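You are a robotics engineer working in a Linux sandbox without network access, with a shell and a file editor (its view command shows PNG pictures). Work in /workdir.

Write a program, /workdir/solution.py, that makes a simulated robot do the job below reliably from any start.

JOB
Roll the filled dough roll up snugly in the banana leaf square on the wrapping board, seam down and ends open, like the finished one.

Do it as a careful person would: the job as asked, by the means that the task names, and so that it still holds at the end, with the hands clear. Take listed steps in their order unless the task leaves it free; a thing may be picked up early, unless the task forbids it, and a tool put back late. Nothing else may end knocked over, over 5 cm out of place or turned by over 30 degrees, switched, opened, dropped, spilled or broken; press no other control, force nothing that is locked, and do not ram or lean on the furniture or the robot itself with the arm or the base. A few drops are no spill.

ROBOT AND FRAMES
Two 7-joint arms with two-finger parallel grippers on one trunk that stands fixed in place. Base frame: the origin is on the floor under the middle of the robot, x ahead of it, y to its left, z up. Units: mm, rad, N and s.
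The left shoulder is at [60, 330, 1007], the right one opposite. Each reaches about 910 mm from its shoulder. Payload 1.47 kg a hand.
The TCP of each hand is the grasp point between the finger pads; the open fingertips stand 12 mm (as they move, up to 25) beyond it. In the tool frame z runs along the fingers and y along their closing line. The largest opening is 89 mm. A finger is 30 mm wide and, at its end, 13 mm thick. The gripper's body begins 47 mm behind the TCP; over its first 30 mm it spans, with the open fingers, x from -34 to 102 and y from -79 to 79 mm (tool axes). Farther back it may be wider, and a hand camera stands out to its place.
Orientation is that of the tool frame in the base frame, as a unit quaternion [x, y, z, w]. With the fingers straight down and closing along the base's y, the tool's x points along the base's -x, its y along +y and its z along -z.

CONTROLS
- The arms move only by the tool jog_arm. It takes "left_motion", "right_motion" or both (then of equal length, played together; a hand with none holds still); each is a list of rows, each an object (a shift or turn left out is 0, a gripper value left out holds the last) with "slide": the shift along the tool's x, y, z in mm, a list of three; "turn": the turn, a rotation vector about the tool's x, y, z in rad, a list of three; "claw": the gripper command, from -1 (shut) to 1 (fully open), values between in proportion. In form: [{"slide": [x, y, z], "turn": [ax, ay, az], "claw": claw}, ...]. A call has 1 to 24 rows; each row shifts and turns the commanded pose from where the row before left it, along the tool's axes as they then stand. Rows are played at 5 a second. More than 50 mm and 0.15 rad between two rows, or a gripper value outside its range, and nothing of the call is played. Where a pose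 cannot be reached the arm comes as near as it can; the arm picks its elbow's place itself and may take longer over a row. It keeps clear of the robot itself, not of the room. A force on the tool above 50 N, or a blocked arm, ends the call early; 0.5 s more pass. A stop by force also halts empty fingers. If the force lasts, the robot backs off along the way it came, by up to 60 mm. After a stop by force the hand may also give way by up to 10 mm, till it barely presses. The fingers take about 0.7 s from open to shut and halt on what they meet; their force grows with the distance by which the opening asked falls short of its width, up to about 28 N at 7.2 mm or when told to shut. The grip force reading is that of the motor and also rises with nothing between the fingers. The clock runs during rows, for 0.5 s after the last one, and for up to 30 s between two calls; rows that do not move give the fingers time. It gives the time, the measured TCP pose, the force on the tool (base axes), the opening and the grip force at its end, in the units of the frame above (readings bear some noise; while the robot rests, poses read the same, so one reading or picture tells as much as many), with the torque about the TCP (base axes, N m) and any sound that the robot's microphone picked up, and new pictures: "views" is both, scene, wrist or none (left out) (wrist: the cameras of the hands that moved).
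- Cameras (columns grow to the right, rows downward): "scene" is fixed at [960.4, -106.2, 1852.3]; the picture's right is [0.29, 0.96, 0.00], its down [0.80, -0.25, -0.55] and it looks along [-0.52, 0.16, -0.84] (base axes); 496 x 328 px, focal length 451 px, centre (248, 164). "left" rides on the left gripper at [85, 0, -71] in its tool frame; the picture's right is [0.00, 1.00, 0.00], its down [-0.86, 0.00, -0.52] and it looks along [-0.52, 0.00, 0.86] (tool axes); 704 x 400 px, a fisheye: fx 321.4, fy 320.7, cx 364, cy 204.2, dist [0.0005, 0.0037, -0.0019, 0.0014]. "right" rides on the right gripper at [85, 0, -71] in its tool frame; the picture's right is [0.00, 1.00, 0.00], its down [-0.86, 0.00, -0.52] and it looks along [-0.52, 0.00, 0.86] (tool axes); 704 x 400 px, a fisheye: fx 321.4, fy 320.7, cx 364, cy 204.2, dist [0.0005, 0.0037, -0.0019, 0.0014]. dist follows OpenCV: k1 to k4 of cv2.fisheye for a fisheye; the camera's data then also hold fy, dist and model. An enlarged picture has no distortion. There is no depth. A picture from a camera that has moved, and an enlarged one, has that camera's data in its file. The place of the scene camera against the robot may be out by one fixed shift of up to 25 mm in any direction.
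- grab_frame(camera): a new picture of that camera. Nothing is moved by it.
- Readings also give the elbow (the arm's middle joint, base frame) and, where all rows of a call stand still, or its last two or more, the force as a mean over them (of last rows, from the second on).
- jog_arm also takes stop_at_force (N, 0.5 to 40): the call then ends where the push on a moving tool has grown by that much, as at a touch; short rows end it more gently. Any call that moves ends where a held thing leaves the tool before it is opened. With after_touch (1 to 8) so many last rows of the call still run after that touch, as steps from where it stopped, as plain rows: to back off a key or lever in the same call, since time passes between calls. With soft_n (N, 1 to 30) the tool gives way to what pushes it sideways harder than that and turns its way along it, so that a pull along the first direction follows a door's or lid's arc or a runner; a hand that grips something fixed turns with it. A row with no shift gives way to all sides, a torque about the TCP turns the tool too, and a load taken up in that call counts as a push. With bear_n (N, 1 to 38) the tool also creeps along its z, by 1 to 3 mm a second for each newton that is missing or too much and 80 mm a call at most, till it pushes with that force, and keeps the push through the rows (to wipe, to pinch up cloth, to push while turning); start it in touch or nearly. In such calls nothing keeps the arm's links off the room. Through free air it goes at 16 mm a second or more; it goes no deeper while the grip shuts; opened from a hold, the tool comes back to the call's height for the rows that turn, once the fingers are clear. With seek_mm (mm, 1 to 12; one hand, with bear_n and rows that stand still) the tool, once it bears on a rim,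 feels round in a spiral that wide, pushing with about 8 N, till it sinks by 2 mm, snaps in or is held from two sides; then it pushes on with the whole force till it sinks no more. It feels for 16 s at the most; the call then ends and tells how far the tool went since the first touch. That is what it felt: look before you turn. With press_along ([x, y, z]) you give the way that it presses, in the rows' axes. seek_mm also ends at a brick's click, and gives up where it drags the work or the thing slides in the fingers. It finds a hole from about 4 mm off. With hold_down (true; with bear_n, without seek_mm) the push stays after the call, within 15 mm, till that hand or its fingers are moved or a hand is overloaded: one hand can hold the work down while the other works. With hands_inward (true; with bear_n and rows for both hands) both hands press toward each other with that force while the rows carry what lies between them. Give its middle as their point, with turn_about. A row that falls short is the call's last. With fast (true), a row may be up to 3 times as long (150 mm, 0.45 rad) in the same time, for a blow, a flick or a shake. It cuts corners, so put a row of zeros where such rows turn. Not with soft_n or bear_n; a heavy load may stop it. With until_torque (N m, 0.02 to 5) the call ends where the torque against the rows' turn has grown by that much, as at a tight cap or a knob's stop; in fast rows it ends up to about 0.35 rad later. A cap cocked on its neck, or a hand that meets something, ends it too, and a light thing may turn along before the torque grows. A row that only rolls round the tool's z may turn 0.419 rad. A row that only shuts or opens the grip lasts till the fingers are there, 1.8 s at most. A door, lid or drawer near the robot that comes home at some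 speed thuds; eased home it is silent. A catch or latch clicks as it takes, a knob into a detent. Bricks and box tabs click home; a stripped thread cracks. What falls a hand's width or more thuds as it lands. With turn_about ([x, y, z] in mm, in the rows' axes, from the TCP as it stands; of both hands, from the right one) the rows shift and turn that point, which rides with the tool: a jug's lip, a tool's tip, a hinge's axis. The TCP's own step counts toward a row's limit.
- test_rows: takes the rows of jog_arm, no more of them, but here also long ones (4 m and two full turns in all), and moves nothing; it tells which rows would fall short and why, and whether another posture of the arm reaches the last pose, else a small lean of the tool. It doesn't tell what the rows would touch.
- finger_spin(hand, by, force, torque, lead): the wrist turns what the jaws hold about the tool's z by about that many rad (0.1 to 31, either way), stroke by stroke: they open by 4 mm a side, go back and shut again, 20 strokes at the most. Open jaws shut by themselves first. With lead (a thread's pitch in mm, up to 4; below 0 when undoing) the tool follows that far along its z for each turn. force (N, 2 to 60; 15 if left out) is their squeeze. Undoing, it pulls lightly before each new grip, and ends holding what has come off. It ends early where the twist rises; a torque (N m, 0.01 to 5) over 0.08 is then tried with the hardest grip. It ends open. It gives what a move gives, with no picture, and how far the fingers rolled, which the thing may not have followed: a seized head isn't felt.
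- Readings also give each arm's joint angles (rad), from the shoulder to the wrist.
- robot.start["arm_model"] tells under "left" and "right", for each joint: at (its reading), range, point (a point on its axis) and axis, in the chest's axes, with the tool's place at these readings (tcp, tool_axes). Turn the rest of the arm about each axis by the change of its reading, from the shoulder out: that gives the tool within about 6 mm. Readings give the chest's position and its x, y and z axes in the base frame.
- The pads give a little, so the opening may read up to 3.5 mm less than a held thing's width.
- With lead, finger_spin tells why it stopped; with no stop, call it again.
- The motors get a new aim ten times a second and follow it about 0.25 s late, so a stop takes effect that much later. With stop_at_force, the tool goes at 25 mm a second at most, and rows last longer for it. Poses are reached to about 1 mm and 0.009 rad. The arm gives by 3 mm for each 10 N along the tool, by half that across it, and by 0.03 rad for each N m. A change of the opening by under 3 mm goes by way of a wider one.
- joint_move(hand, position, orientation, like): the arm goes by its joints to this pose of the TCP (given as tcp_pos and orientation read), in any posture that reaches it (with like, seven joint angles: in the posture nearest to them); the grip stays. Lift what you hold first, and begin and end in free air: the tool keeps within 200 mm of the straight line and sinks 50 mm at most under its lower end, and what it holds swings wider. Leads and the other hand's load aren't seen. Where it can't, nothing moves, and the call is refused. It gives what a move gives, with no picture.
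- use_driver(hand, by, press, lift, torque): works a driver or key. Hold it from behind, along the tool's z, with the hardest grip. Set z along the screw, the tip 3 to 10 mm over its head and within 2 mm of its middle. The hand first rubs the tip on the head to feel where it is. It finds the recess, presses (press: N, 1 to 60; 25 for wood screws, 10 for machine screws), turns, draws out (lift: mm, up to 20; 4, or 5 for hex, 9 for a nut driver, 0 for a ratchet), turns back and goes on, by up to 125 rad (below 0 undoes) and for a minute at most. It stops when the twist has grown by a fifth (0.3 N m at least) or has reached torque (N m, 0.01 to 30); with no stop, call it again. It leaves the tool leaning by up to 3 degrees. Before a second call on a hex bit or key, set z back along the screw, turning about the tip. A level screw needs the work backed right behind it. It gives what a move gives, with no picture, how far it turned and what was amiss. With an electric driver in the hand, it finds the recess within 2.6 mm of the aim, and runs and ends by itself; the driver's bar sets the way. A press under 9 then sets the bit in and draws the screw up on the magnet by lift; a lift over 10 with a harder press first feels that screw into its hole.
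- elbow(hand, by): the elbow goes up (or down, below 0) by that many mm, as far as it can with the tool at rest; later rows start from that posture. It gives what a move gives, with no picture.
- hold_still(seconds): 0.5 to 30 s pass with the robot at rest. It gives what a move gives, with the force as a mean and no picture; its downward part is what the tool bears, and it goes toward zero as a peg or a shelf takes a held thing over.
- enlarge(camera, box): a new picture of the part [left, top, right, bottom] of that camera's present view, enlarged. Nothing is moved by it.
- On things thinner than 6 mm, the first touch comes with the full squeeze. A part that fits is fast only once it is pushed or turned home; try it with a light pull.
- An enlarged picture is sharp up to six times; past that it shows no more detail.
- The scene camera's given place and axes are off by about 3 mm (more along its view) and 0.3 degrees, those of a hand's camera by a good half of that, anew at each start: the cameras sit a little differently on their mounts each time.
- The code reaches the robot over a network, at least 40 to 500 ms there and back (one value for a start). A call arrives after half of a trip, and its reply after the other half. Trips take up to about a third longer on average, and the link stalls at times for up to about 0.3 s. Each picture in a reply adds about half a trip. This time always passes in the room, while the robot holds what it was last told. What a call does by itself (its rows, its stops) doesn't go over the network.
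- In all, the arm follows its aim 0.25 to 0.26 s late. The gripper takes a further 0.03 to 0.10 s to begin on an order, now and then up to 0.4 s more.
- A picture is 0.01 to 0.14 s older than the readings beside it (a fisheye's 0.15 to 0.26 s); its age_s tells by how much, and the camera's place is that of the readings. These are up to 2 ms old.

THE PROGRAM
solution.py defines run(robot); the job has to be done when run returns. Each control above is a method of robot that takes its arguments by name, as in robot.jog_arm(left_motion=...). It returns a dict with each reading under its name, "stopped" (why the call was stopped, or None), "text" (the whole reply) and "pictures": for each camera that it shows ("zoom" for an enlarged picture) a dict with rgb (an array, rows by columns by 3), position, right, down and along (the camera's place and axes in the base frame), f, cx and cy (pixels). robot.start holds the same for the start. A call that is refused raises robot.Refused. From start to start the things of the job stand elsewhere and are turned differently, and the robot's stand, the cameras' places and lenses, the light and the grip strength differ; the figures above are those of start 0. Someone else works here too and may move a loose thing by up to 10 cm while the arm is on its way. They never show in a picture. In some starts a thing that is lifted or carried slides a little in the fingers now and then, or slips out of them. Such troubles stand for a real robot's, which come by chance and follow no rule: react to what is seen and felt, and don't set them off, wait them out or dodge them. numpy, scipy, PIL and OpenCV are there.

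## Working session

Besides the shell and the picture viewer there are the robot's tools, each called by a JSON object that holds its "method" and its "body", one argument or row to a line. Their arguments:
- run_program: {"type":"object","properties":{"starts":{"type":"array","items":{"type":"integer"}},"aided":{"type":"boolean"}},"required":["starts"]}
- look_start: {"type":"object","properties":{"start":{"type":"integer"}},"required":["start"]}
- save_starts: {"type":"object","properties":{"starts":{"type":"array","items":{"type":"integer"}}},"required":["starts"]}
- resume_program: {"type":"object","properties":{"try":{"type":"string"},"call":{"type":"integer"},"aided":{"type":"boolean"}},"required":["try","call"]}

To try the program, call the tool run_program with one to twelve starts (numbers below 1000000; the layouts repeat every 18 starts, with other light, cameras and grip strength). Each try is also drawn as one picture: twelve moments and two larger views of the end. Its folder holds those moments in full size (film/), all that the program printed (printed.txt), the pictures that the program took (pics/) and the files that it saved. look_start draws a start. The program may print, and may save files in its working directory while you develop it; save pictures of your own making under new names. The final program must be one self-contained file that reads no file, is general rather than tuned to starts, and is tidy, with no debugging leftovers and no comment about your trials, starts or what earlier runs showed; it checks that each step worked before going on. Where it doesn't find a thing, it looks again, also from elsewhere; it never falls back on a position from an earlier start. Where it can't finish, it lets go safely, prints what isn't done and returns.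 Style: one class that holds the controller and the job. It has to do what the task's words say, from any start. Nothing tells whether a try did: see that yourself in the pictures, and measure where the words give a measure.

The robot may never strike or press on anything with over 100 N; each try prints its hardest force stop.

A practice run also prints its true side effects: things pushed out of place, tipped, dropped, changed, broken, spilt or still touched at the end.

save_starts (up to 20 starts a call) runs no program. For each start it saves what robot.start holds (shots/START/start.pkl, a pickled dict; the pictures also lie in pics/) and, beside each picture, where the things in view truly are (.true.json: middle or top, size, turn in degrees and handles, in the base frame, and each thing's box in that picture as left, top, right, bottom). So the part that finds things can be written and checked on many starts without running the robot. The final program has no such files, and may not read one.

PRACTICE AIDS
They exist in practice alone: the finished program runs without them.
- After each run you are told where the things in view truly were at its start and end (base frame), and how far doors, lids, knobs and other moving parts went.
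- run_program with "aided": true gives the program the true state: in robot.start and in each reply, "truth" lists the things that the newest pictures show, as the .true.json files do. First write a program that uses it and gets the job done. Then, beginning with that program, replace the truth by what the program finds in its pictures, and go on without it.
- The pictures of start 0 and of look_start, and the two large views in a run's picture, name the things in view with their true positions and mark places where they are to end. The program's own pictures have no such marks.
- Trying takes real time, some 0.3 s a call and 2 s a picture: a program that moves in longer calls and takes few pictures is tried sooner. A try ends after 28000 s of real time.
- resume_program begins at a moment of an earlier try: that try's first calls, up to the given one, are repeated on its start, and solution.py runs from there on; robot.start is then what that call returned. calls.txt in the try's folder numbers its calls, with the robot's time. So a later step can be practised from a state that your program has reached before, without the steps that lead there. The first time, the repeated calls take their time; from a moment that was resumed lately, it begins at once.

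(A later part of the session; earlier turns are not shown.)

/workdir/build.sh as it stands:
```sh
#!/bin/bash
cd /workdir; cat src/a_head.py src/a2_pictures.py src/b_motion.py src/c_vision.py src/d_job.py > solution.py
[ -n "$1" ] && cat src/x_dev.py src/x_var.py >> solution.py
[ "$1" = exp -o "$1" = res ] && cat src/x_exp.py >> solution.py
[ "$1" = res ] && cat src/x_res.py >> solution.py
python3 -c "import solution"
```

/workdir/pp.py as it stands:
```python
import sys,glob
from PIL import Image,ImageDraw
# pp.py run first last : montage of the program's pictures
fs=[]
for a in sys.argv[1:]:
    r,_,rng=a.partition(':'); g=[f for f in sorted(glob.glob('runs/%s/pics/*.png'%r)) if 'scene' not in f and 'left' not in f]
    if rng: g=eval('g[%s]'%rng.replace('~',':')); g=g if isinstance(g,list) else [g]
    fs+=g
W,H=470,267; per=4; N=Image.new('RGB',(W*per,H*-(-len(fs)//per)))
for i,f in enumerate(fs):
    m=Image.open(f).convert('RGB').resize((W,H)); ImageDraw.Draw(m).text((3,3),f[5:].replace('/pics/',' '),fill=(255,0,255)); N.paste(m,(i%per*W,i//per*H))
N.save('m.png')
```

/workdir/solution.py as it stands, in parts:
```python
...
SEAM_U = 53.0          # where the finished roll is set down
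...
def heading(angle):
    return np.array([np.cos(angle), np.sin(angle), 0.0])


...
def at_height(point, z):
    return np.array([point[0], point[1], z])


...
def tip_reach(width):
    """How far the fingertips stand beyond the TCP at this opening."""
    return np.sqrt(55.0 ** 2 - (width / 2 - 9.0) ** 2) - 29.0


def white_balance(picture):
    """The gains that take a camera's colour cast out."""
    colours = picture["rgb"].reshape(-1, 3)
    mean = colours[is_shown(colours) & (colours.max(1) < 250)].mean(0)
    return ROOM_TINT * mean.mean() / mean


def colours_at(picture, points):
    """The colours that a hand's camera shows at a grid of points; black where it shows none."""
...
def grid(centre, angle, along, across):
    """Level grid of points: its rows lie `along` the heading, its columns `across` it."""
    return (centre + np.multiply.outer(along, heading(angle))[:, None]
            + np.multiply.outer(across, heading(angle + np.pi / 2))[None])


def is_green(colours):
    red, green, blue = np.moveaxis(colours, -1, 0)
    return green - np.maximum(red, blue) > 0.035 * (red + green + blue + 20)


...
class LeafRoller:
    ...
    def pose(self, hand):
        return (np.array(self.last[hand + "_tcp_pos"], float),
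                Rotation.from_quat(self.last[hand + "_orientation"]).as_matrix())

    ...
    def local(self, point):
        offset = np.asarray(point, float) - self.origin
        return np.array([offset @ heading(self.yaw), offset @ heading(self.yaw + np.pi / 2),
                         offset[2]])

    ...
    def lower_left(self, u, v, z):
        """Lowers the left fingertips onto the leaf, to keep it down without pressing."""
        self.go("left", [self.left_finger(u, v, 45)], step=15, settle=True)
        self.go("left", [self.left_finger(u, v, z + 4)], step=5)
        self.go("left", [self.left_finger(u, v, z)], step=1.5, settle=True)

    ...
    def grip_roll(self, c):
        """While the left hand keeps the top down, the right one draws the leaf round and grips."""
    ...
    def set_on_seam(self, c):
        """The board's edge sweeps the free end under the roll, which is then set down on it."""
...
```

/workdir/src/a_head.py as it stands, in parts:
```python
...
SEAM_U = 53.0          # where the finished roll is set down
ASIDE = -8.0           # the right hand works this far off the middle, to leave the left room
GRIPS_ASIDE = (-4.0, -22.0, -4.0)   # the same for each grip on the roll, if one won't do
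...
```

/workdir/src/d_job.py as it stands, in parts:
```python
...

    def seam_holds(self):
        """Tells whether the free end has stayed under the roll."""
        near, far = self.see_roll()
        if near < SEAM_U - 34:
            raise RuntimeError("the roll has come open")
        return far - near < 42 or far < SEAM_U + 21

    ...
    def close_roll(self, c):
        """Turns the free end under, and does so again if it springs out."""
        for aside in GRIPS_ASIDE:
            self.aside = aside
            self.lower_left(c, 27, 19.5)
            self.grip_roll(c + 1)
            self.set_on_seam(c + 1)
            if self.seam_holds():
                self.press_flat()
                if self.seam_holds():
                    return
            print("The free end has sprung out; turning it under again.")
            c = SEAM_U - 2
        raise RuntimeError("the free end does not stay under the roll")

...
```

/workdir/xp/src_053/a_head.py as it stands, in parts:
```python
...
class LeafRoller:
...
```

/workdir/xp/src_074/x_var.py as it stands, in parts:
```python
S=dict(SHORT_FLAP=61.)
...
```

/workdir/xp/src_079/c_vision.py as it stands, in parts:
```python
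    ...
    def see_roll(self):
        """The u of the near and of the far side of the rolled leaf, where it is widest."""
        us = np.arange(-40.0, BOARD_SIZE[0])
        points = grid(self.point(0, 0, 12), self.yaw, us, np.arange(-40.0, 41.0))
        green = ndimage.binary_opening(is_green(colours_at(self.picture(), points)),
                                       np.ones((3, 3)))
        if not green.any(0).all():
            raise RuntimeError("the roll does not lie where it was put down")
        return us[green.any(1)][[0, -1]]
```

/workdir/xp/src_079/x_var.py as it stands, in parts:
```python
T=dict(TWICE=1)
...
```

View /workdir/m.png

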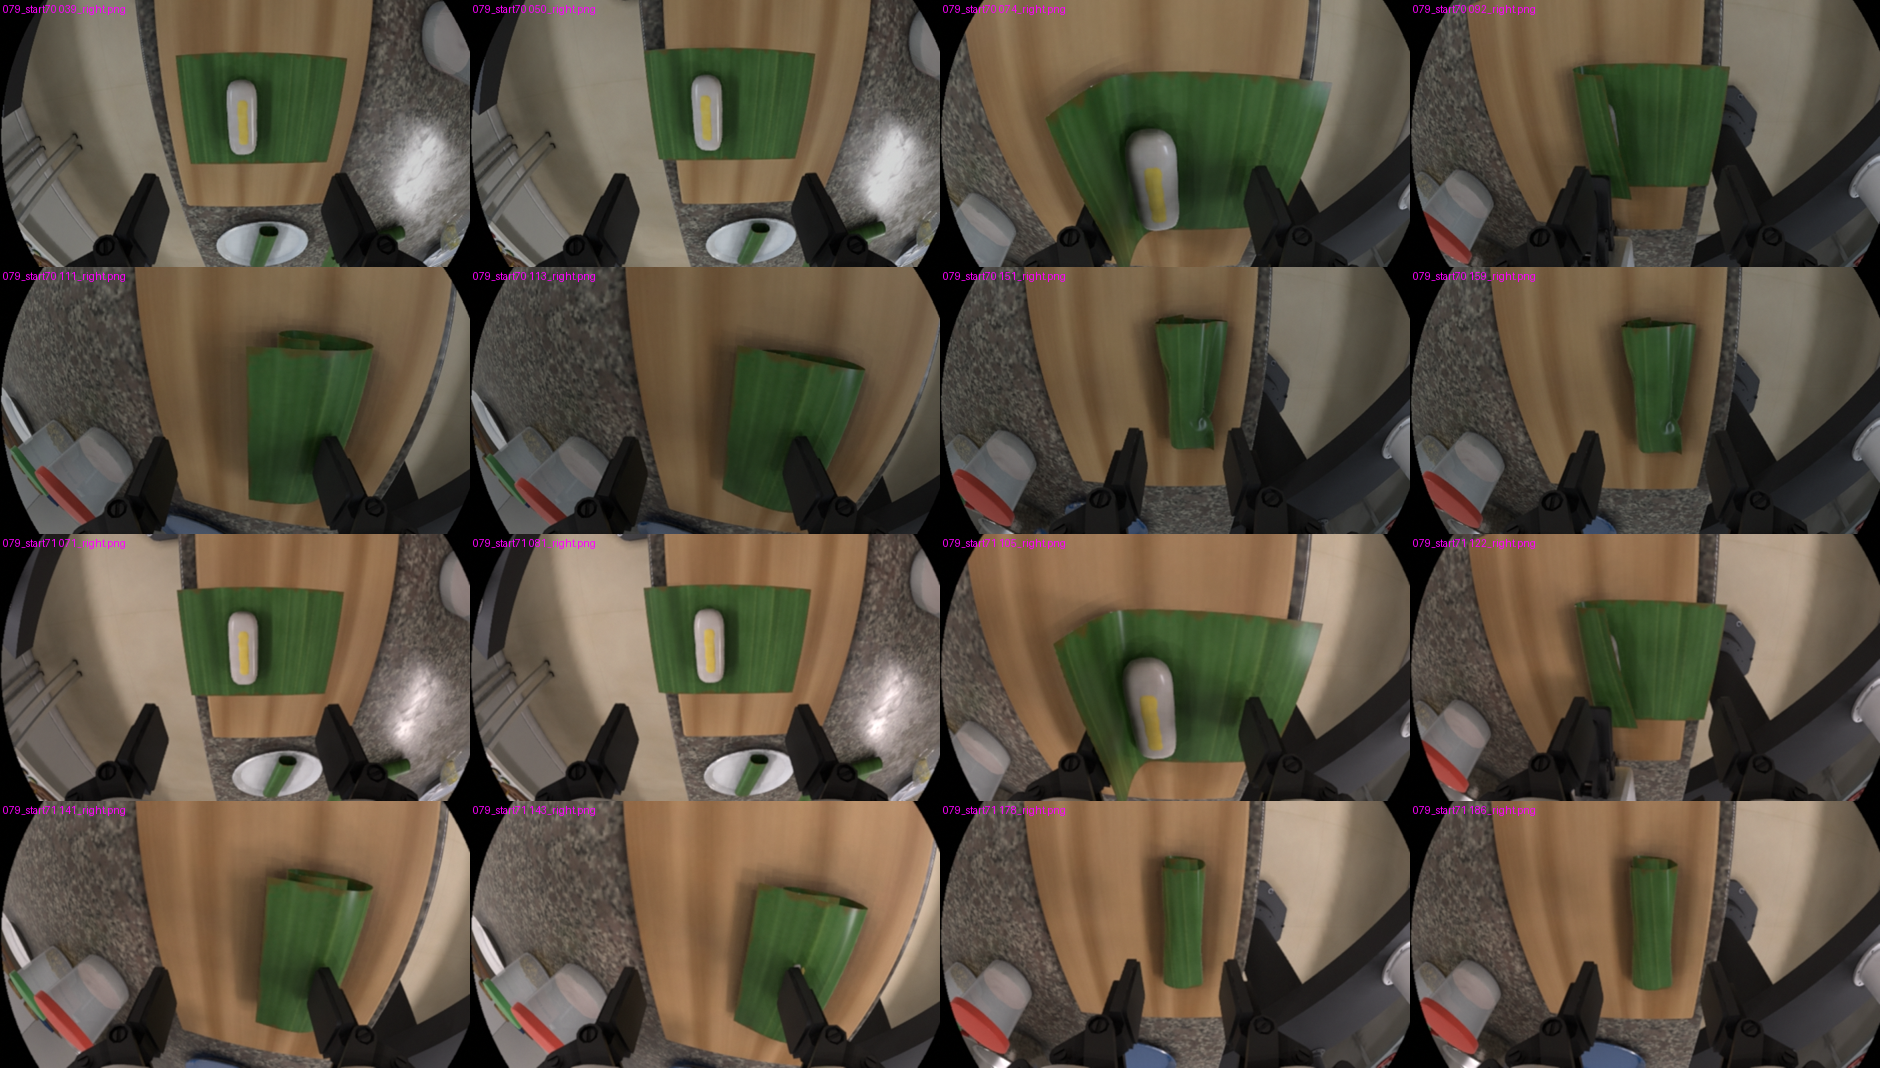

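View /workdir/runs/079_start70/film.png

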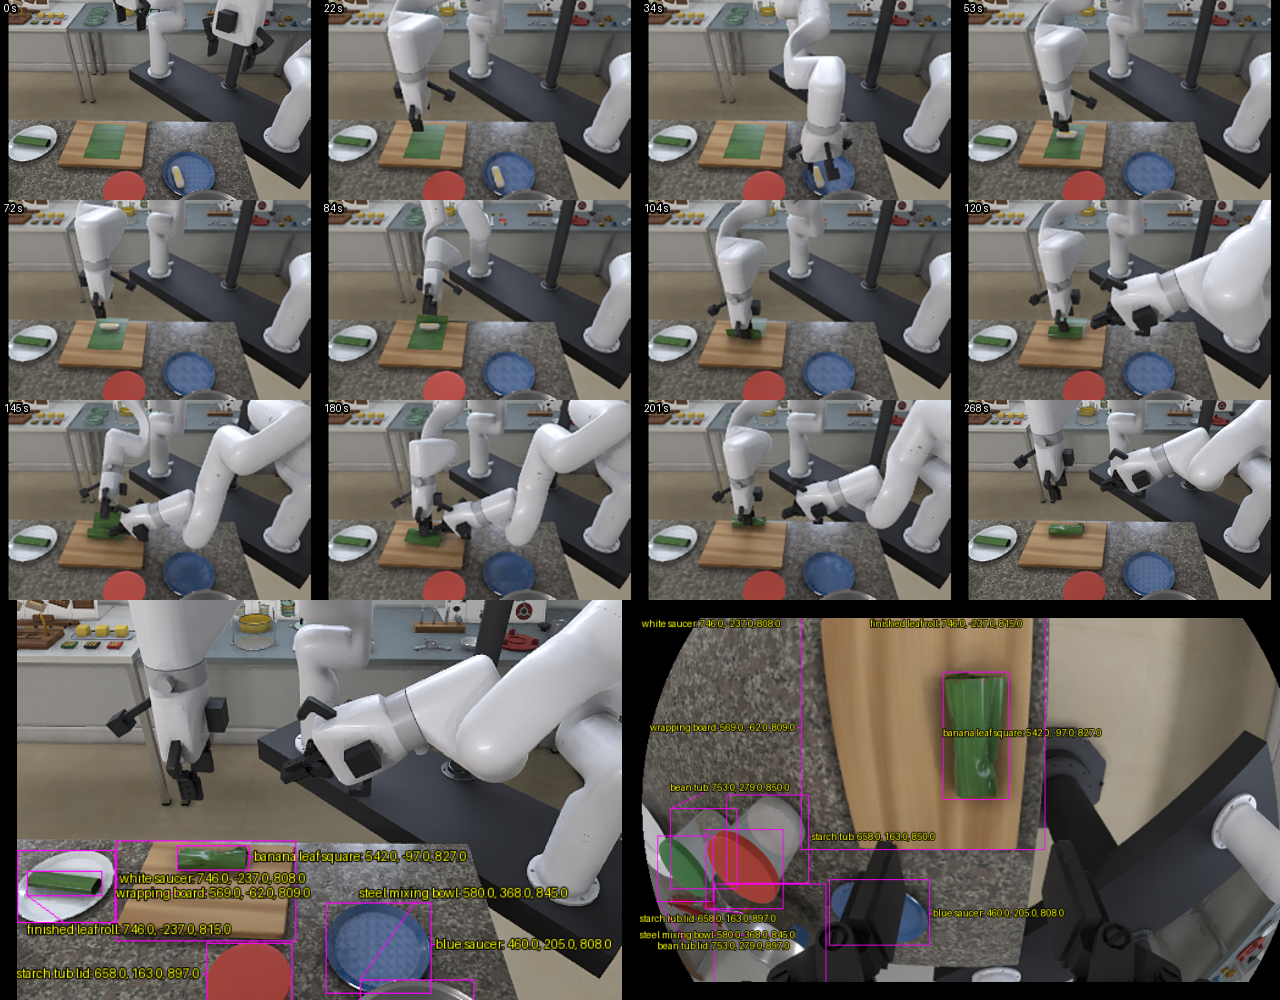

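```bash
cd /workdir && cat > wr.py <<'E'
import sys,glob,json,re
import numpy as np, cv2
from PIL import Image,ImageDraw
import solution as S
def load(f):
    j=json.load(open(f[:-4]+'.json')); p={k:(np.array(v,float) if isinstance(v,list) else v) for k,v in j.items()}
    p['rgb']=np.array(Image.open(f).convert('RGB')); return p
def frame(p):
    r,d,a=p['right'],p['down'],p['along']
    y=r; x=-0.8572*d-0.515*a; z=-0.515*d+0.8572*a
    tcp=p['position']-85*x+71*z
    return tcp,x,y,z
out=[]
for run in sorted(sum([glob.glob('runs/%s_start*'%r) for r in sys.argv[1:]],[])):
    fs=[f for f in sorted(glob.glob(run+'/pics/*_right.png'))]
    g=S.white_balance(load(fs[0])); k=0
    for f in fs:
        p=load(f); tcp,x,y,z=frame(p); lean=np.degrees(np.arccos(-z[2]))
        if abs(lean-15)>2: continue
        U=-y.copy(); U[2]=0; U/=np.linalg.norm(U); yaw=np.arctan2(U[1],U[0])
        tip=tcp+z*S.tip_reach(80)+y*40
        let=tip[2]-818<21.3 if False else k%2==1
        k+=1
        out.append((run,f,p,g,tip,yaw))
import pickle
rows=[]
prev=None
for run,f,p,g,tip,yaw in out:
    p['rgb']=(p['rgb']*g).astype('f4')
    second=prev is not None and prev[0]==run and int(f.split('/')[-1][:3])-int(prev[1].split('/')[-1][:3])<=3
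    c=tip-S.heading(yaw)*(13 if second else -5)-S.heading(yaw+np.pi/2)*(-8 if second else 0)
    us=np.arange(-60,70,0.5); vs=np.arange(-80,10,0.5)
    col=S.colours_at(p,S.grid(S.at_height(c,818+20),yaw,us,vs))
    gr=S.is_green(col)[:,(vs>-50)&(vs<-25)].mean(1)>0.5
    rows.append((run,second,us[gr][[0,-1]] if gr.any() else (0,0),col)); prev=(run,f)
pickle.dump(rows,open('wr.pkl','wb'))
last=None
for r,s,e,_ in rows:
    if r!=last: print('\n'+r[5:],end='  '); last=r
    print(('let' if s else '| long'),'%5.1f %5.1f'%tuple(e),end=' ')
E
python3 wr.py 065 076 079; for r in runs/065_start* ; do echo $r $(cat $r/printed.txt | cut -c1-40 | tr '\n' '|'); done
```

```text
065_start36  | long   0.0   0.0 let   0.0   0.0 | long -27.0  69.5 | long -32.5  69.5 let -25.5  69.5 | long   0.0   0.0 | long -43.5  69.5 | long -21.5  69.5 | long -37.0  15.5 
065_start37  | long   0.0   0.0 | long -35.0  69.5 | long   0.0   0.0 | long -43.0  69.5 | long -43.0  69.5 | long -22.0  69.5 | long -37.0  16.5 | long  16.0  46.5 | long  17.0  48.0 
065_start38  | long   0.0   0.0 | long -26.0  69.5 | long -44.5  69.5 let -30.0  69.5 let -24.5  69.5 | long -41.0  69.5 | long -42.0  69.5 let -28.0  69.5 | long -47.5  69.5 | long -29.5  69.5 let -25.0  69.5 | long -48.0  69.5 let -31.5  69.5 let -28.0  69.5 let -34.0  69.5 let -28.0  69.5 | long -51.0  69.5 | long -33.5  69.5 let -25.0  69.5 | long -42.5  69.5 let -26.0  69.5 | long -48.0  69.5 | long -48.5  69.5 
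065_start39  | long   0.0   0.0 let   0.0   0.0 | long   0.0   0.0 let   0.0   0.0 | long -46.0  69.5 | long -44.5  69.5 | long -39.5  12.5 | long  19.5  51.0 
065_start40  | long   0.0   0.0 let   0.0   0.0 | long -31.5  69.5 | long   0.0   0.0 | long -12.0  69.5 | long  -4.5  69.5 | long -49.0  69.5 | long -43.5  69.5 | long -38.5  15.0 | long  19.5  48.0 | long  21.5  49.5 
065_start41  | long   0.0   0.0 | long -11.0  69.5 | long -10.0  69.5 let -23.0  69.5 | long -13.5  69.5 | long -41.0  69.5 | long -19.0  69.5 | long -28.0  40.5 | long   0.0   0.0 | long -20.0  45.0 | long   0.0   0.0 
065_start42  | long   0.0   0.0 | long -30.0  69.5 | long   0.0   0.0 | long -20.5  69.5 | long  -8.5  69.5 | long -35.0  17.5 | long  22.0  50.5 
065_start43  | long   0.0   0.0 | long -30.0  69.5 | long -35.0  69.5 | long   0.0   0.0 | long -44.0  69.5 | long -43.5  69.5 | long -40.0  11.5 | long  18.0  49.0 
065_start44  | long -31.0  69.5 | long -29.0  69.5 | long   0.0   0.0 | long   0.0   0.0 let   0.0   0.0 | long -44.0  69.5 | long -43.5  69.5 | long -24.0  69.5 | long -10.0  69.5 | long -37.5  16.5 | long  21.5  69.5 | long  19.5  69.5 | long  -3.5  38.0 let  12.5  54.0 let   0.0   0.0 let   0.0   0.0 | long  -4.0  37.5 let  10.5  52.5 let   0.0   0.0 | long   0.0   0.0 
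065_start45  | long   0.0   0.0 | long -28.0  69.5 | long   0.0   0.0 let   0.0   0.0 | long   0.0   0.0 let   0.0   0.0 | long -45.5  69.5 | long -43.5  25.0 | long -16.0  50.5 | long   0.0   0.0 | long   0.0   0.0 let   0.0   0.0 let -60.0 -48.5 
065_start46  | long   0.0   0.0 let   0.0   0.0 | long -26.5  69.5 | long -32.5  69.5 | long   0.0   0.0 let   0.0   0.0 | long -41.0  69.5 | long -42.0  69.5 | long -41.0  69.5 | long -20.0  69.5 | long  -9.5  69.5 | long -36.5  15.5 | long  19.5  46.5 
065_start47  | long -34.5  69.5 let -23.0  69.5 let   0.0   0.0 | long -41.5  69.5 | long -40.5  69.5 | long -20.0  69.5 | long  -8.0  69.5 | long -35.5  14.5 
076_start54  | long   0.0   0.0 let   0.0   0.0 | long -31.5  69.5 let -23.5  69.5 | long -40.0  69.5 | long  -8.0  69.5 | long -20.5  29.5 let -17.5  31.5 | long  19.0  46.0 
076_start55  | long   0.0   0.0 | long -35.5  69.5 let -25.5  69.5 let   0.0   0.0 | long -42.0  69.5 | long -41.0  69.5 | long -41.5  69.5 | long -20.5  69.5 | long -21.0  29.0 let -16.5  37.5 | long  18.0  48.0 
076_start56  | long   0.0   0.0 | long -28.5  69.5 | long -46.5  69.5 | long   0.0   0.0 | long -46.0  69.5 | long -26.5  27.5 let -22.5  34.5 
076_start57  | long   0.0   0.0 | long -28.5  69.5 | long -35.0  69.5 let -27.5  69.5 | long   0.0   0.0 | long -43.5  69.5 let -26.5  69.5 let -25.5  69.5 | long -44.5  69.5 | long -42.0  69.5 | long -25.5  24.0 let -21.5  33.5 
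076_start58  | long   0.0   0.0 | long -44.5  69.5 let   0.0   0.0 let   0.0   0.0 | long -47.0  69.5 | long -43.5  69.5 | long  -9.0  69.5 | long -22.0  28.5 let -19.0  33.0 | long  19.0  47.5 
076_start59  | long   0.0   0.0 let   0.0   0.0 | long -32.0  69.5 | long -44.5  69.5 let   0.0   0.0 let   0.0   0.0 | long -16.0  69.5 | long -48.0  69.5 let   2.0  69.5 | long -46.5  69.5 | long -46.5  69.5 | long -12.5  69.5 | long -24.5  27.5 let -21.5  33.0 | long  17.5  45.5 
076_start60  | long   0.0   0.0 let   0.0   0.0 | long -28.0  69.5 | long -45.5  69.5 | long -42.5  69.5 | long -43.5  69.5 | long -43.0  69.5 | long -44.0  69.5 | long -22.0  32.0 let -16.5  42.5 | long  22.5  51.5 
076_start61  | long -29.0  69.5 | long -34.0  69.5 | long   0.0   0.0 let   0.0   0.0 | long -43.0  69.5 | long -47.5  69.5 | long -44.0  69.5 | long -23.0  29.5 let -18.5  37.0 | long  19.5  46.5 
076_start62  | long   0.0   0.0 | long -43.0  69.5 | long   0.0   0.0 | long -42.0  69.5 | long -43.5  69.5 | long -44.5  69.5 | long -20.5  69.5 | long  -7.0  69.5 | long -19.5  30.5 let -14.5  39.5 | long  20.5  49.5 | long  22.0  51.5 
076_start63  | long   0.0   0.0 | long -31.0  69.5 | long   0.0   0.0 | long   0.0   0.0 | long -40.5  69.5 | long  -7.0  69.5 | long -21.5  25.5 let -17.5  34.0 | long  27.0  61.5 
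076_start64  | long -30.0  69.5 let -26.0  69.5 let   0.0   0.0 | long -41.0  69.5 | long -22.0  69.5 | long -23.5  26.5 let -19.0  35.0 
076_start65  | long   0.0   0.0 let   0.0   0.0 | long -23.5  69.5 | long   0.0   0.0 | long -39.0  69.5 let -25.0  69.5 | long   0.0   0.0 | long   0.0   0.0 | long -40.0  69.5 | long   0.0   0.0 | long   0.0   0.0 | long -39.5  69.5 | long -18.0  25.0 let -15.0  27.5 | long  19.0  59.0 | long   0.0   0.0 let   0.0   0.0 | long   0.0   0.0 
079_start66  | long   0.0   0.0 | long -28.0  69.5 | long -42.0  69.5 | long -24.5  30.5 let -23.5  31.0 | long  21.5  49.0 
079_start67  | long   0.0   0.0 | long -42.5  69.5 let   0.0   0.0 | long   0.0   0.0 | long -43.5  69.5 let   0.0   0.0 let -34.5   0.0 | long -43.0  69.5 | long -41.5  69.5 | long -22.5  69.5 | long  -9.0  69.5 | long -21.0  30.5 let -15.5  38.0 | long  17.5  46.5 
079_start68  | long   0.0   0.0 | long -26.5  69.5 | long   0.0   0.0 | long -13.5  69.5 let   3.5  69.5 | long -14.5  69.5 | long -49.5  69.5 | long -44.5  69.5 | long -45.5  69.5 | long -44.5  69.5 | long -23.5  69.5 | long  -9.0  69.5 | long -23.5  26.0 let -19.0  36.0 | long  19.0  46.5 | long  20.0  48.0 
079_start69  | long   0.0   0.0 let   0.0   0.0 | long -33.5  69.5 let -24.5  69.5 | long -11.0  69.5 | long -13.0  69.5 let -23.5  69.5 | long -16.5  69.5 | long -40.0  69.5 | long -43.0  69.5 | long -42.0  69.5 | long -42.0  69.5 | long -41.0  69.5 | long -41.5  69.5 | long -22.0  69.5 | long -10.5  69.5 | long -20.5  32.5 let -14.5  40.0 | long  20.5  47.5 
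079_start70  | long   0.0   0.0 | long -47.5  69.5 | long -48.0  69.5 | long -27.5  69.5 | long -23.5  34.0 let -19.0  43.0 | long   7.0  50.5 
079_start71  | long   0.0   0.0 | long -27.5  69.5 | long -32.0  69.5 | long -42.5  69.5 let -24.0  69.5 let -24.0  69.5 | long -41.0  69.5 | long -45.0  69.5 | long -23.5  25.0 let -19.5  34.0 | long  21.0  48.0 
079_start72  | long   0.0   0.0 let   0.0   0.0 | long -30.0  69.5 let -26.5  69.5 let   0.0   0.0 let   0.0   0.0 | long -47.0  69.5 let -27.5  69.5 | long -47.5  69.5 | long -44.0  69.5 | long -43.5  69.5 | long -22.5  69.5 | long -24.0  28.5 let -20.5  33.5 | long  22.0  51.0 
079_start73  | long   0.0   0.0 | long -24.5  69.5 | long   0.0   0.0 let   0.0   0.0 | long -42.0  69.5 | long -42.5  69.5 | long -42.0  69.5 | long -40.0  69.5 | long -21.0  69.5 | long -17.0  38.0 let -14.0  40.5 | long  20.5  47.0 | long  22.5  49.5 
079_start80  | long   0.0   0.0 | long -27.0  69.5 | long -47.0  69.5 let   0.0   0.0 | long   0.0   0.0 | long -44.5  69.5 let -26.0  69.5 | long -45.0  69.5 | long -45.0  69.5 | long -24.0  69.5 | long -25.5  27.5 let -23.0  30.5 | long  19.5  48.0 
079_start81  | long   0.0   0.0 | long -30.0  69.5 | long   0.0   0.0 let   0.0   0.0 | long   0.0   0.0 | long -42.0  69.5 | long -48.5  69.5 | long -45.0  69.5 | long -45.0  69.5 | long -24.5  69.5 | long -22.0  33.0 let -19.0  39.0 | long  23.5  54.0 | long  26.0  56.5 
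079_start82  | long   0.0   0.0 let   0.0   0.0 | long -29.0  69.5 | long   0.0   0.0 | long -41.5  69.5 | long -44.0  69.5 | long -23.0  69.5 | long -20.5  33.0 let -16.5  39.0 | long  22.0  47.5 | long  24.0  49.5 
079_start83  | long   0.0   0.0 | long -41.5  69.5 let   0.0   0.0 let   0.0   0.0 | long -41.5  69.5 | long  -7.0  69.5 | long -20.5  27.0 let -18.0  31.0 | long  18.0  45.5 runs/065_start36 The roll lies closed on the board, seam |
runs/065_start37 The roll lies closed on the board, seam |
runs/065_start38 Beginning anew: the leaf and the board a|Beginning anew: the leaf and the board a|The dough is not rolled up in the leaf: |
runs/065_start39 The roll lies closed on the board, seam |
runs/065_start40 The roll lies closed on the board, seam |
runs/065_start41 Beginning anew: the right hand was stopp|Beginning anew: the leaf is not to be se|The dough is not rolled up in the leaf: |
runs/065_start42 The roll lies closed on the board, seam |
runs/065_start43 The dough is not in the hand; looking fo|The roll lies closed on the board, seam |
runs/065_start44 The free end has sprung out; turning it |The free end has sprung out; turning it |The free end has sprung out; turning it |Beginning anew: the free end does not st|Beginning anew: the leaf is not to be se|The dough is not rolled up in the leaf: |
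runs/065_start45 Beginning anew: the roll has come open.|Beginning anew: the leaf is not to be se|The dough is not rolled up in the leaf: |
runs/065_start46 The roll lies closed on the board, seam |
runs/065_start47 The roll lies closed on the board, seam |/workdir/wr.py:18: RuntimeWarning: invalid value encountered in arccos
  p=load(f); tcp,x,y,z=frame(p); lean=np.degrees(np.arccos(-z[2]))
```

```bash
cd /workdir && cat src/x_res.py src/x_dev.py | head -120; cat > wr2.py <<'E'
import sys,glob,json
import numpy as np
from scipy import ndimage
from PIL import Image
import solution as S
def load(f):
    j=json.load(open(f[:-4]+'.json')); p={k:(np.array(v,float) if isinstance(v,list) else v) for k,v in j.items()}
    p['rgb']=np.array(Image.open(f).convert('RGB')); return p
for run in sorted(sum([glob.glob('runs/%s_start*'%r) for r in sys.argv[1:]],[])):
    fs=sorted(glob.glob(run+'/pics/*_right.png')); g=S.white_balance(load(fs[0])); print(run[5:],end=' ')
    for f,c in zip(fs[-2:],(53,51.5)):
        p=load(f); p['rgb']=(p['rgb']*g).astype('f4')
        U=-p['right'].copy(); U[2]=0; U/=np.linalg.norm(U); yaw=np.arctan2(U[1],U[0]); V=S.heading(yaw+np.pi/2)
        o=S.at_height(p['position']+85*V+4*V-c*U,830)
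        us=np.arange(-40.,190); vs=np.arange(-40.,41)
        gr=ndimage.binary_opening(S.is_green(S.colours_at(p,S.grid(o,yaw,us,vs))),np.ones((3,3)))
        if gr.any(): print(us[gr.any(1)][[0,-1]],'w',gr.sum(0)[[0,20,40,60,80]],end='   ')
    print()
E
python3 wr2.py 076 079
```

```text
def run(robot):
    d=Dev(robot); p,R=d.pose('right'); d.yaw=np.arctan2(-R[1,1],-R[0,1]); d.origin=at_height(p-56*heading(d.yaw),818.); d.turned=True; d.spin=d.yaw-np.pi
    d.rest_axes=np.diag([-1.,1,-1]); d.rest_posture=d.last['left_joint angles']; d.leaf=(d.point(-20,0,0),d.yaw)
    d.note('start'); d.c=c=d.local(d.T['filled dough roll']['centre'])[0]-.5
    try: d.resume(c)
    except Setback as e: print('SETBACK',e); d.note('fail')


import pickle, sys
from PIL import Image
Setback=RuntimeError
class Dev(LeafRoller):
    k=0; side=False; T={}
    def picture(self,hand='right'):
        r=self.robot.grab_frame(camera=hand); self.T={t['name']:t for t in r.get('truth') or []}
        p=dict(r['pictures'][hand])
        if hand=='right': p['position']=p['position']+self.pose(hand)[1]@self.camera_error; p['rgb']=np.clip(p['rgb']*self.gains,0,255).astype('u1')
        tag=self.tag or sys._getframe(1).f_code.co_name
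        tag={'fold_short_flap':'overh','draw_tight':'let','roll_long_flap':'down'}.get(tag,tag)
        if tag=='look_from': tag=sys._getframe(2).f_code.co_name.strip('<>')
        pickle.dump(dict(pic=p,truth=self.T,origin=self.origin,yaw=self.yaw,tcp=self.pose('right'),c=self.c),open('k%02d_%s.pkl'%(self.k,tag),'wb')); self.k+=1; self.tag=None
        return p
    tag=None; c=None
    def holding(self):
        h=super().holding()
        if not h and sys._getframe(1).f_code.co_name!='let_go': print('   hold?',h,self.last['right_grip_width'],self.last['right_gripper_force'],str(self.last['stopped'])[:60],'t',self.last['clock'])
        return h
    def play(self,hand,path,**k):
        r=super().play(hand,path,**k)
        if r and 'stop_at_force' not in k: print('   STOP t%d'%self.last['clock'],r[:70],sys._getframe(2).f_code.co_name,sys._getframe(3).f_code.co_name)
        if r=='out of reach': print('   REACH',hand,(self.pose(hand)[0]-path[-1][0]).round())
        return r
    def state(self):
        t=self.T.get('banana leaf square'); d=self.T.get('filled dough roll'); s=''
        if t: s+=' '.join('(%.0f %.0f %.0f)'%tuple(p) for p in sorted([self.local(c) for c in t['corners']],key=lambda p:(p[1]>0,p[0])))+' top %d'%(t['top_z']-818)
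        if d: s+=' D %s y%d t%d'%(self.local(d['centre']).round(1),np.degrees(wrap(np.radians(d['yaw']+90)-self.yaw,np.pi)).round(),d['tilt'])
        return s
    def note(self,tag,hand='right',quiet=False):
        self.tag=tag; self.picture(hand)
        if not quiet: print('%-6s t%3d'%(tag,self.last['clock']),self.state(),flush=True)
    def calibrate(self):
        super().calibrate(); print('cal',self.camera_error.round(1))
    def survey(self):
        r=super().survey(); b=self.T.get('wrapping board'); d=self.T.get('filled dough roll')
        if r:
            e,a=self.leaf; o=r[0]-e
            print('survey edge',self.local(e)[:2].round(1),'%.1f flap %.1f v %.1f skew %.1f'%(np.degrees(a-self.yaw),o@heading(a),o@heading(a+np.pi/2),np.degrees(wrap(r[1]-a,np.pi))),'err',(self.local(b['centre'])[0]-95).round(1) if b else '',(self.local(r[0])-self.local(d['centre']))[:2].round(1) if d else '')
        return r
    def clear_of_rim(self,*a):
        r=super().clear_of_rim(*a)
        if r: print('nudged')
        return r
    def choose_hold(self,c,s,p):
        r=super().choose_hold(c,s,p)
        if r[2]>30 or np.linalg.norm(r[0]-c)>1: print('hold',(r[0]-c).round(),r[2])
        return r
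    def lift_roll(self,c,w):
        r=super().lift_roll(c,w); print('   lifted',r,self.last['right_grip_width'],self.last['right_gripper_force']); return r
    def carry(self,path,**k):
        r=super().carry(path,**k)
        if sys._getframe(1).f_code.co_name=='lift_roll' and globals().get('DROP') and not getattr(self,'dr',0):
            self.dr=1; p,R=self.pose('right'); self.move('right',[(p,R,32)],wait=3); self.move('right',[(p,R,22)],wait=3); self.note('drop'); return False
        return r
    def fold_short_flap(self,c):
        self.c=c; r=super().fold_short_flap(c); print('overh t%d c %.1f'%(self.last['clock'],c),self.state()); return r
    def draw_tight(self,c):
        r=super().draw_tight(c); print('let',self.state()); return r
    def dough_on_leaf(self,c):
        r=super().dough_on_leaf(c)
        if sys._getframe(1).f_code.co_name=='reopen': print('reopen c %.1f'%r,self.state())
        return r
    def swing(self,hand,goals,posture):
        for i,g in enumerate(goals):
            try: return super().swing(hand,[g],posture)
            except Setback as e:
                if hand=='right': print('   refused',i,sys._getframe(1).f_code.co_name,e)
        raise Setback('no way '+hand)
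    def roll_long_flap(self,c):
        r=super().roll_long_flap(c)
        if globals().get('REFOLD') and not getattr(self,'rf',0): self.rf=1; return False
        return r
    def lower_left(self,u,v,z):
        if sys._getframe(1).f_code.co_name=='close_roll' and self.side: self.unwatch(); self.bring_left(u)
        super().lower_left(u,v,z)
    def see_roll(self):
        if not self.side and self.left_at_work: self.watch(); self.left_at_work=False
        r=super().see_roll(); print('roll t%d %d..%d'%(self.last['clock'],*r),self.state())
        if self.side: self.snap('roll',r.mean()+3)
        return r
    def unwatch(self):
        p,R=self.pose('left'); self.go('left',[(p+UP*110,R,0)]); self.side=False; self.swing("left", [(LEFT_REST, self.rest_axes, 0)], self.rest_posture)
    def bring_left(self,u):
        if self.side: self.unwatch()
        super().bring_left(u)
    def watch(self):
        R=tool_axes(self.direction(0,-np.cos(.6),-np.sin(.6)),self.direction(1,0,0)); p=self.point(60,290,30)-R@np.array([85,0,-71.])
        try:
            self.swing('left',[(p+UP*100,R,0)],(0.134,-0.492,0.185,2.883,-1.185,-0.487,-2.215)); self.go('left',[(p,R,89)],step=25,wait=3); self.side=True
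            self.eye=self.robot.grab_frame(camera='left')['pictures']['left']
        except Exception as e: print('no side view',e)
    def snap(self,tag,u=85,z=22,rad=55):
        cam=self.eye; d=self.point(u,0,z)-cam['position']; x,y,zz=d@cam['right'],d@cam['down'],d@cam['along']; r=np.hypot(x,y)+1e-9; t=np.arctan2(r,zz)
        px,py=cam['cx']+cam['f']*t*x/r,cam['cy']+cam['f']*t*y/r; R=rad*cam['f']/np.linalg.norm(d)
        pic=self.robot.enlarge(camera='left',box=[int(px-R),int(py-.7*R),int(px+R),int(py+.7*R)])['pictures']['zoom']
        Image.fromarray(np.ascontiguousarray(pic['rgb'][::-1,::-1])).save('s%02d_%s.png'%(self.k,tag))
STARTS={0: [399.4, 233.8, 1108.1], 1: [400.5, 231.6, 1058.7], 2: [380.4, 92.9, 1138.3], 3: [369.1, 131.0, 1133.1], 4: [345.4, 184.3, 1109.8], 5: [370.3, 126.8, 1095.7], 6: [361.0, 151.5, 1101.9], 7: [428.5, 174.2, 1067.5], 8: [362.5, 148.1, 1140.3], 9: [446.1, 123.9, 1044.5], 10: [381.2, 90.5, 1134.7], 11: [434.0, 160.7, 1054.6], 12: [495.8, 269.7, 1041.8], 13: [381.4, 88.7, 1091.1], 14: [400.2, 232.7, 1100.0], 15: [457.8, 68.3, 1135.2], 16: [411.8, 211.2, 1043.3], 17: [332.7, 206.5, 1148.4]}
def run(robot):
    n=min(STARTS,key=lambda k:np.linalg.norm(np.array(STARTS[k])-robot.start['left_tcp_pos'])); n=n if np.linalg.norm(np.array(STARTS[n])-robot.start['left_tcp_pos'])<2 else -1; globals().update(VARIANTS.get(n,VARIANTS[-1])); print('variant',VARIANTS.get(n,VARIANTS[-1]))
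    Dev(robot).work()
076_start54 [35. 67.] w [29 29 28 30 33]   [35. 67.] w [30 30 30 31 33]   
076_start55 [28. 67.] w [32 31 32 32 37]   [28. 68.] w [33 32 32 32 37]   
076_start56 [35. 67.] w [29 28 28 30 33]   [34. 66.] w [29 29 28 30 33]   
076_start57 [36. 70.] w [30 28 28 32 35]   [36. 69.] w [30 28 28 32 34]   
076_start58 [33. 64.] w [29 29 29 31 31]   [33. 64.] w [30 30 30 31 31]   
076_start59 [32. 64.] w [30 30 30 30 33]   [33. 65.] w [31 30 30 31 32]   
076_start60 [35. 68.] w [30 29 28 30 33]   [36. 69.] w [31 29 28 30 33]   
076_start61 [35. 67.] w [29 27 28 30 33]   [35. 67.] w [30 27 29 30 33]   
076_start62 [31. 68.] w [31 29 28 32 37]   [31. 69.] w [32 30 29 32 37]   
076_start63 [36. 72.] w [22 31 29 33 37]   [35. 71.] w [25 31 29 33 37]   
076_start64 [35. 67.] w [28 24 26 27 33]   [35. 68.] w [29 24 26 29 33]   
076_start65 
079_start66 [36. 69.] w [29 28 28 30 34]   [34. 67.] w [29 29 28 30 34]   
079_start67 [34. 65.] w [31 29 30 31 32]   [35. 67.] w [32 30 31 32 33]   
079_start68 [35. 70.] w [30 27 29 33 36]   [35. 70.] w [30 27 29 31 36]   
079_start69 [35. 66.] w [29 27 26 29 32]   [34. 65.] w [30 27 27 29 32]   
079_start70 [24. 69.] w [46 40 36 35 40]   [24. 70.] w [47 42 39 35 39]   
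079_start71 [36. 70.] w [30 28 29 32 35]   [36. 70.] w [31 30 28 32 35]   
079_start72 [36. 68.] w [29 28 28 31 33]   [37. 68.] w [31 30 28 31 32]   
079_start73 [31. 66.] w [29 28 28 30 36]   [32. 66.] w [29 29 28 31 35]   
079_start80 [32. 66.] w [30 30 29 32 35]   [33. 67.] w [30 30 30 31 35]   
079_start81 [36. 73.] w [33 29 27 33 36]   [38. 74.] w [32 30 28 32 35]   
079_start82 [37. 67.] w [27 28 28 29 31]   [37. 68.] w [28 27 27 29 32]   
079_start83 [30. 68.] w [30 29 28 33 39]   [28. 66.] w [32 32 31 34 39]   
```

```bash
cd /workdir && cat > src/x_res2.py <<'E'

class R(LeafRoller):
    def state(self):
        r=self.robot.grab_frame(camera='right'); T={t['name']:t for t in r.get('truth') or []}
        t=T.get('banana leaf square'); d=T.get('filled dough roll'); s=''
        if t: s+=' '.join('(%.0f %.0f %.0f)'%tuple(p) for p in sorted([self.local(c) for c in t['corners']],key=lambda p:(p[1]>0,p[0])))+' top %d'%(t['top_z']-818)
        if d: s+=' D %s t%d'%(self.local(d['centre']).round(1),d['tilt'])
        return s
    def see_roll(self):
        r=super().see_roll(); print('roll',r,self.state()); return r
def run(robot):
    d=R(robot); p,A=d.pose('right'); d.yaw=np.arctan2(-A[1,1],-A[0,1]); d.origin=at_height(p-53*heading(d.yaw)+4*heading(d.yaw+np.pi/2),818.); d.turned=True; d.spin=d.yaw-np.pi
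    d.left_entry=d.pose('left')+(0,); d.see_roll(); c=SEAM_U-2
    for aside in ASIDES:
        d.aside=aside; d.lower_left(c,27,19.5); d.grip_roll(c+1); d.set_on_seam(c+1); d.see_roll()
ASIDES=(-22,-4)
E
./build.sh; cat src/x_res2.py >> solution.py
```

```text
(no output)
```

{"method": "resume_program", "body": {
  "try": "079_start70",
  "call": 124,
  "aided": true
}}

```text
start 70: the program ran to its end; ended at 341 s after 60 calls; force stops 0; side effects: none; picture: runs/080_start70/film.png
truly, at the start (base frame, mm): banana leaf square middle [567.0, -65.0, 818.0]; filled dough roll middle [495.0, 193.0, 813.0], turned -121.0 degrees; blue saucer middle [460.0, 205.0, 808.0], turned 133.0 degrees; starch tub lid middle [658.0, 163.0, 897.0], turned 135.0 degrees; wrapping board middle [569.0, -63.0, 809.0], turned -47.0 degrees; steel mixing bowl middle [580.0, 368.0, 845.0], turned 135.0 degrees; starch tub middle [658.0, 163.0, 850.0], turned 135.0 degrees
truly, at the end (base frame, mm): banana leaf square middle [548.0, -85.0, 829.0]; filled dough roll middle [545.0, -85.0, 827.0], turned 134.0 degrees; wrapping board middle [571.0, -61.0, 809.0], turned -47.0 degrees; blue saucer middle [460.0, 205.0, 808.0], turned 133.0 degrees; starch tub lid middle [658.0, 163.0, 897.0], turned 135.0 degrees; finished leaf roll middle [746.0, -237.0, 815.0], turned -53.0 degrees; white saucer middle [746.0, -237.0, 808.0], turned 135.0 degrees; starch tub middle [658.0, 163.0, 850.0], turned 135.0 degrees; steel mixing bowl middle [580.0, 368.0, 845.0], turned 135.0 degrees; bean tub lid middle [753.0, 279.0, 897.0], turned 135.0 degrees; bean tub middle [753.0, 279.0, 850.0], turned 135.0 degrees
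roll [32. 68.] (34 -61 7) (63 -63 9) (31 54 11) (70 55 9) top 25 D [50.7 -1.5  9. ] t3
roll [34. 70.] (38 -62 9) (65 -64 9) (33 53 11) (73 55 8) top 27 D [52.8 -2.1  9. ] t0
roll [34. 70.] (38 -61 9) (67 -62 9) (33 54 11) (72 56 8) top 27 D [52.1 -1.4  9. ] t3
```

```bash
cd /workdir && ./build.sh && diff solution.py runs/079_start70/solution.py && echo "solution.py = clean build of run 079"; ls runs/080_start70/pics; python3 pp.py 080_start70:0~
```

```text
solution.py = clean build of run 079
154_right.json
154_right.png
155_right.json
155_right.png
156_right.json
156_right.png
188_right.json
188_right.png
189_right.json
189_right.png
220_right.json
220_right.png
221_right.json
221_right.png
```

View /workdir/m.png

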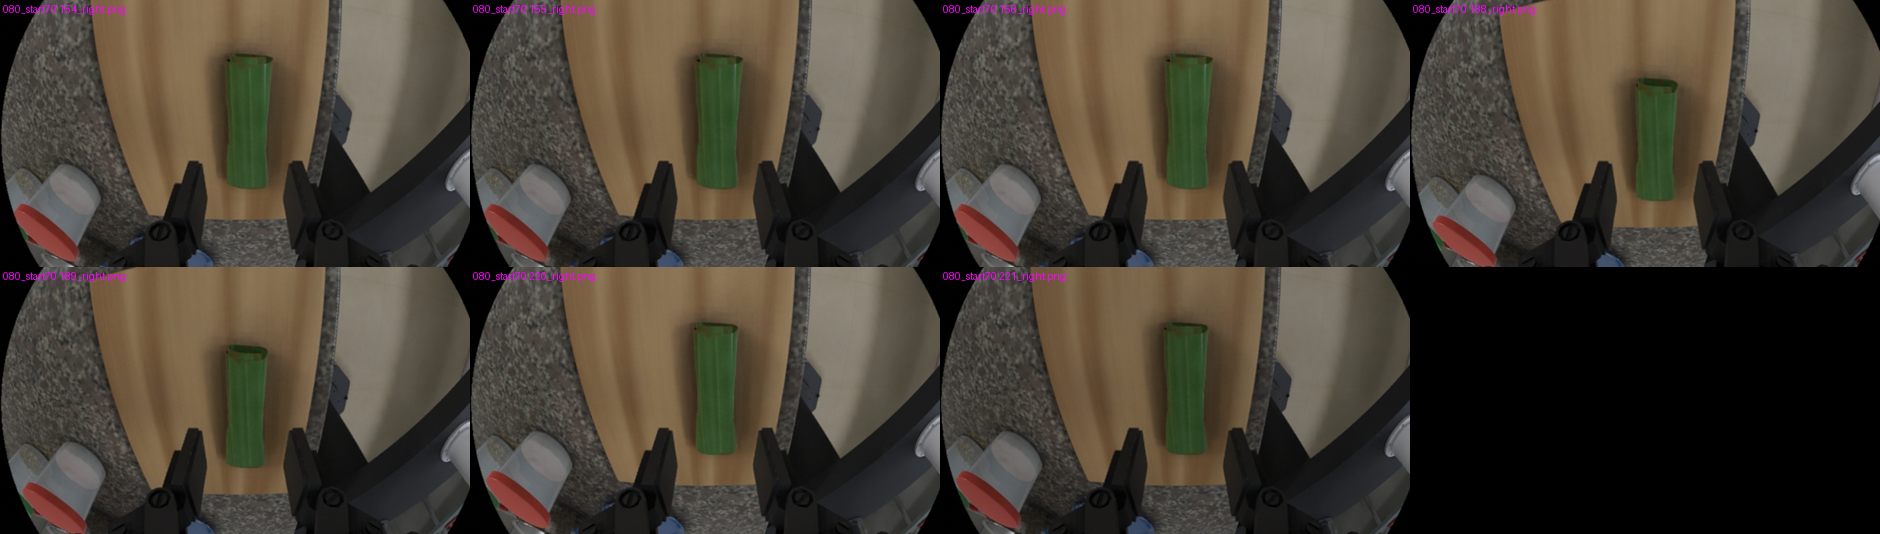

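```bash
cd /workdir && python3 - <<'E'
def sub(f,a,b,n=1):
    s=open(f).read(); assert s.count(a)==n,(f,a,s.count(a)); open(f,'w').write(s.replace(a,b))
sub('src/a_head.py','''ASIDE = -8.0  ''','''SNUG_WIDTH = 36.5      # a roll that is wider on average has slack in it
ASIDE = -8.0  ''')
sub('src/c_vision.py','''"""The u of the near and of the far side of the rolled leaf, where it is widest."""''',
 '''"""The u of the rolled leaf's near and far side where it is widest, and its mean width."""''')
sub('src/c_vision.py','''        return us[green.any(1)][[0, -1]]
''','''        near, far = us[green.any(1)][[0, -1]]
        return near, far, green.sum(0).mean()
''')
sub('src/d_job.py','''    def seam_holds(self):
        """Tells whether the free end has stayed under the roll."""
        near, far = self.see_roll()
''','''    def lies_closed(self):
        """Tells whether the roll is snug and the free end has stayed under it."""
        near, far, width = self.see_roll()
''')
sub('src/d_job.py','return far - near < 42 or far < SEAM_U + 21','return width < SNUG_WIDTH and (far - near < 42 or far < SEAM_U + 21)')
sub('src/d_job.py','self.seam_holds()','self.lies_closed()',2)
sub('src/d_job.py','"""Turns the free end under, and does so again if it springs out."""','"""Turns the free end under, and does so again if it springs out or leaves slack."""')
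sub('src/d_job.py','print("The free end has sprung out; turning it under again.")','print("The roll is loose; turning the free end under again.")')
sub('src/d_job.py','raise RuntimeError("the free end does not stay under the roll")','raise RuntimeError("the roll does not stay snug on its seam")')
E
./build.sh; diff solution.py runs/079_start70/solution.py; awk 'length>100' solution.py
cat > chk.py <<'E'
import sys,glob,json
import numpy as np
from PIL import Image
import solution as S
def load(f):
    j=json.load(open(f[:-4]+'.json')); p={k:(np.array(v,float) if isinstance(v,list) else v) for k,v in j.items()}
    p['rgb']=np.array(Image.open(f).convert('RGB')); return p
for run in sorted(sum([glob.glob('runs/%s_start*'%r) for r in sys.argv[1:]],[])):
    fs=sorted(glob.glob(run+'/pics/*_right.png')); g=S.white_balance(load(fs[0]))
    p=load(fs[-1]); p['rgb']=(p['rgb']*g).astype('f4')
    U=-p['right'].copy(); U[2]=0; U/=np.linalg.norm(U); d=S.LeafRoller.__new__(S.LeafRoller); d.yaw=np.arctan2(U[1],U[0]); V=S.heading(d.yaw+np.pi/2)
    d.origin=S.at_height(p['position']+89*V-51.5*U,818); d.picture=lambda:p
    try: print(run[5:],np.round(d.see_roll(),1),d.lies_closed())
    except RuntimeError as e: print(run[5:],e)
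E
python3 chk.py 076 079; rm -rf xp/src_081; cp -r src xp/src_081
```

```text
29d28
< SNUG_WIDTH = 36.5      # a roll that is wider on average has slack in it
548c547
<         """The u of the rolled leaf's near and far side where it is widest, and its mean width."""
---
>         """The u of the near and of the far side of the rolled leaf, where it is widest."""
555,556c554
<         near, far = us[green.any(1)][[0, -1]]
<         return near, far, green.sum(0).mean()
---
>         return us[green.any(1)][[0, -1]]
912,914c910,912
<     def lies_closed(self):
<         """Tells whether the roll is snug and the free end has stayed under it."""
<         near, far, width = self.see_roll()
---
>     def seam_holds(self):
>         """Tells whether the free end has stayed under the roll."""
>         near, far = self.see_roll()
917c915
<         return width < SNUG_WIDTH and (far - near < 42 or far < SEAM_U + 21)
---
>         return far - near < 42 or far < SEAM_U + 21
931c929
<         """Turns the free end under, and does so again if it springs out or leaves slack."""
---
>         """Turns the free end under, and does so again if it springs out."""
937c935
<             if self.lies_closed():
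---
>             if self.seam_holds():
939c937
<                 if self.lies_closed():
---
>                 if self.seam_holds():
941c939
<             print("The roll is loose; turning the free end under again.")
---
>             print("The free end has sprung out; turning it under again.")
943c941
<         raise RuntimeError("the roll does not stay snug on its seam")
---
>         raise RuntimeError("the free end does not stay under the roll")
076_start54 [35.  67.  30.5] True
076_start55 [28.  68.  33.1] True
076_start56 [34.  66.  29.3] True
076_start57 [36. 69. 30.] True
076_start58 [33.  64.  30.4] True
076_start59 [33.  65.  30.4] True
076_start60 [36.  69.  29.8] True
076_start61 [35.  67.  29.3] True
076_start62 [31.  69.  31.6] True
076_start63 [35. 71. 31.] True
076_start64 [35.  68.  27.3] True
076_start65 the roll does not lie where it was put down
079_start66 [34.  67.  29.7] True
079_start67 [35.  67.  31.2] True
079_start68 [35.  70.  30.2] True
079_start69 [34.  65.  28.3] True
079_start70 [24.  70.  39.4] False
079_start71 [36.  70.  30.8] True
079_start72 [37.  68.  30.4] True
079_start73 [32.  66.  29.6] True
079_start80 [33.  67.  30.8] True
079_start81 [38.  74.  30.5] True
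079_start82 [37.  68.  28.3] True
079_start83 [28.  66.  33.1] True
```

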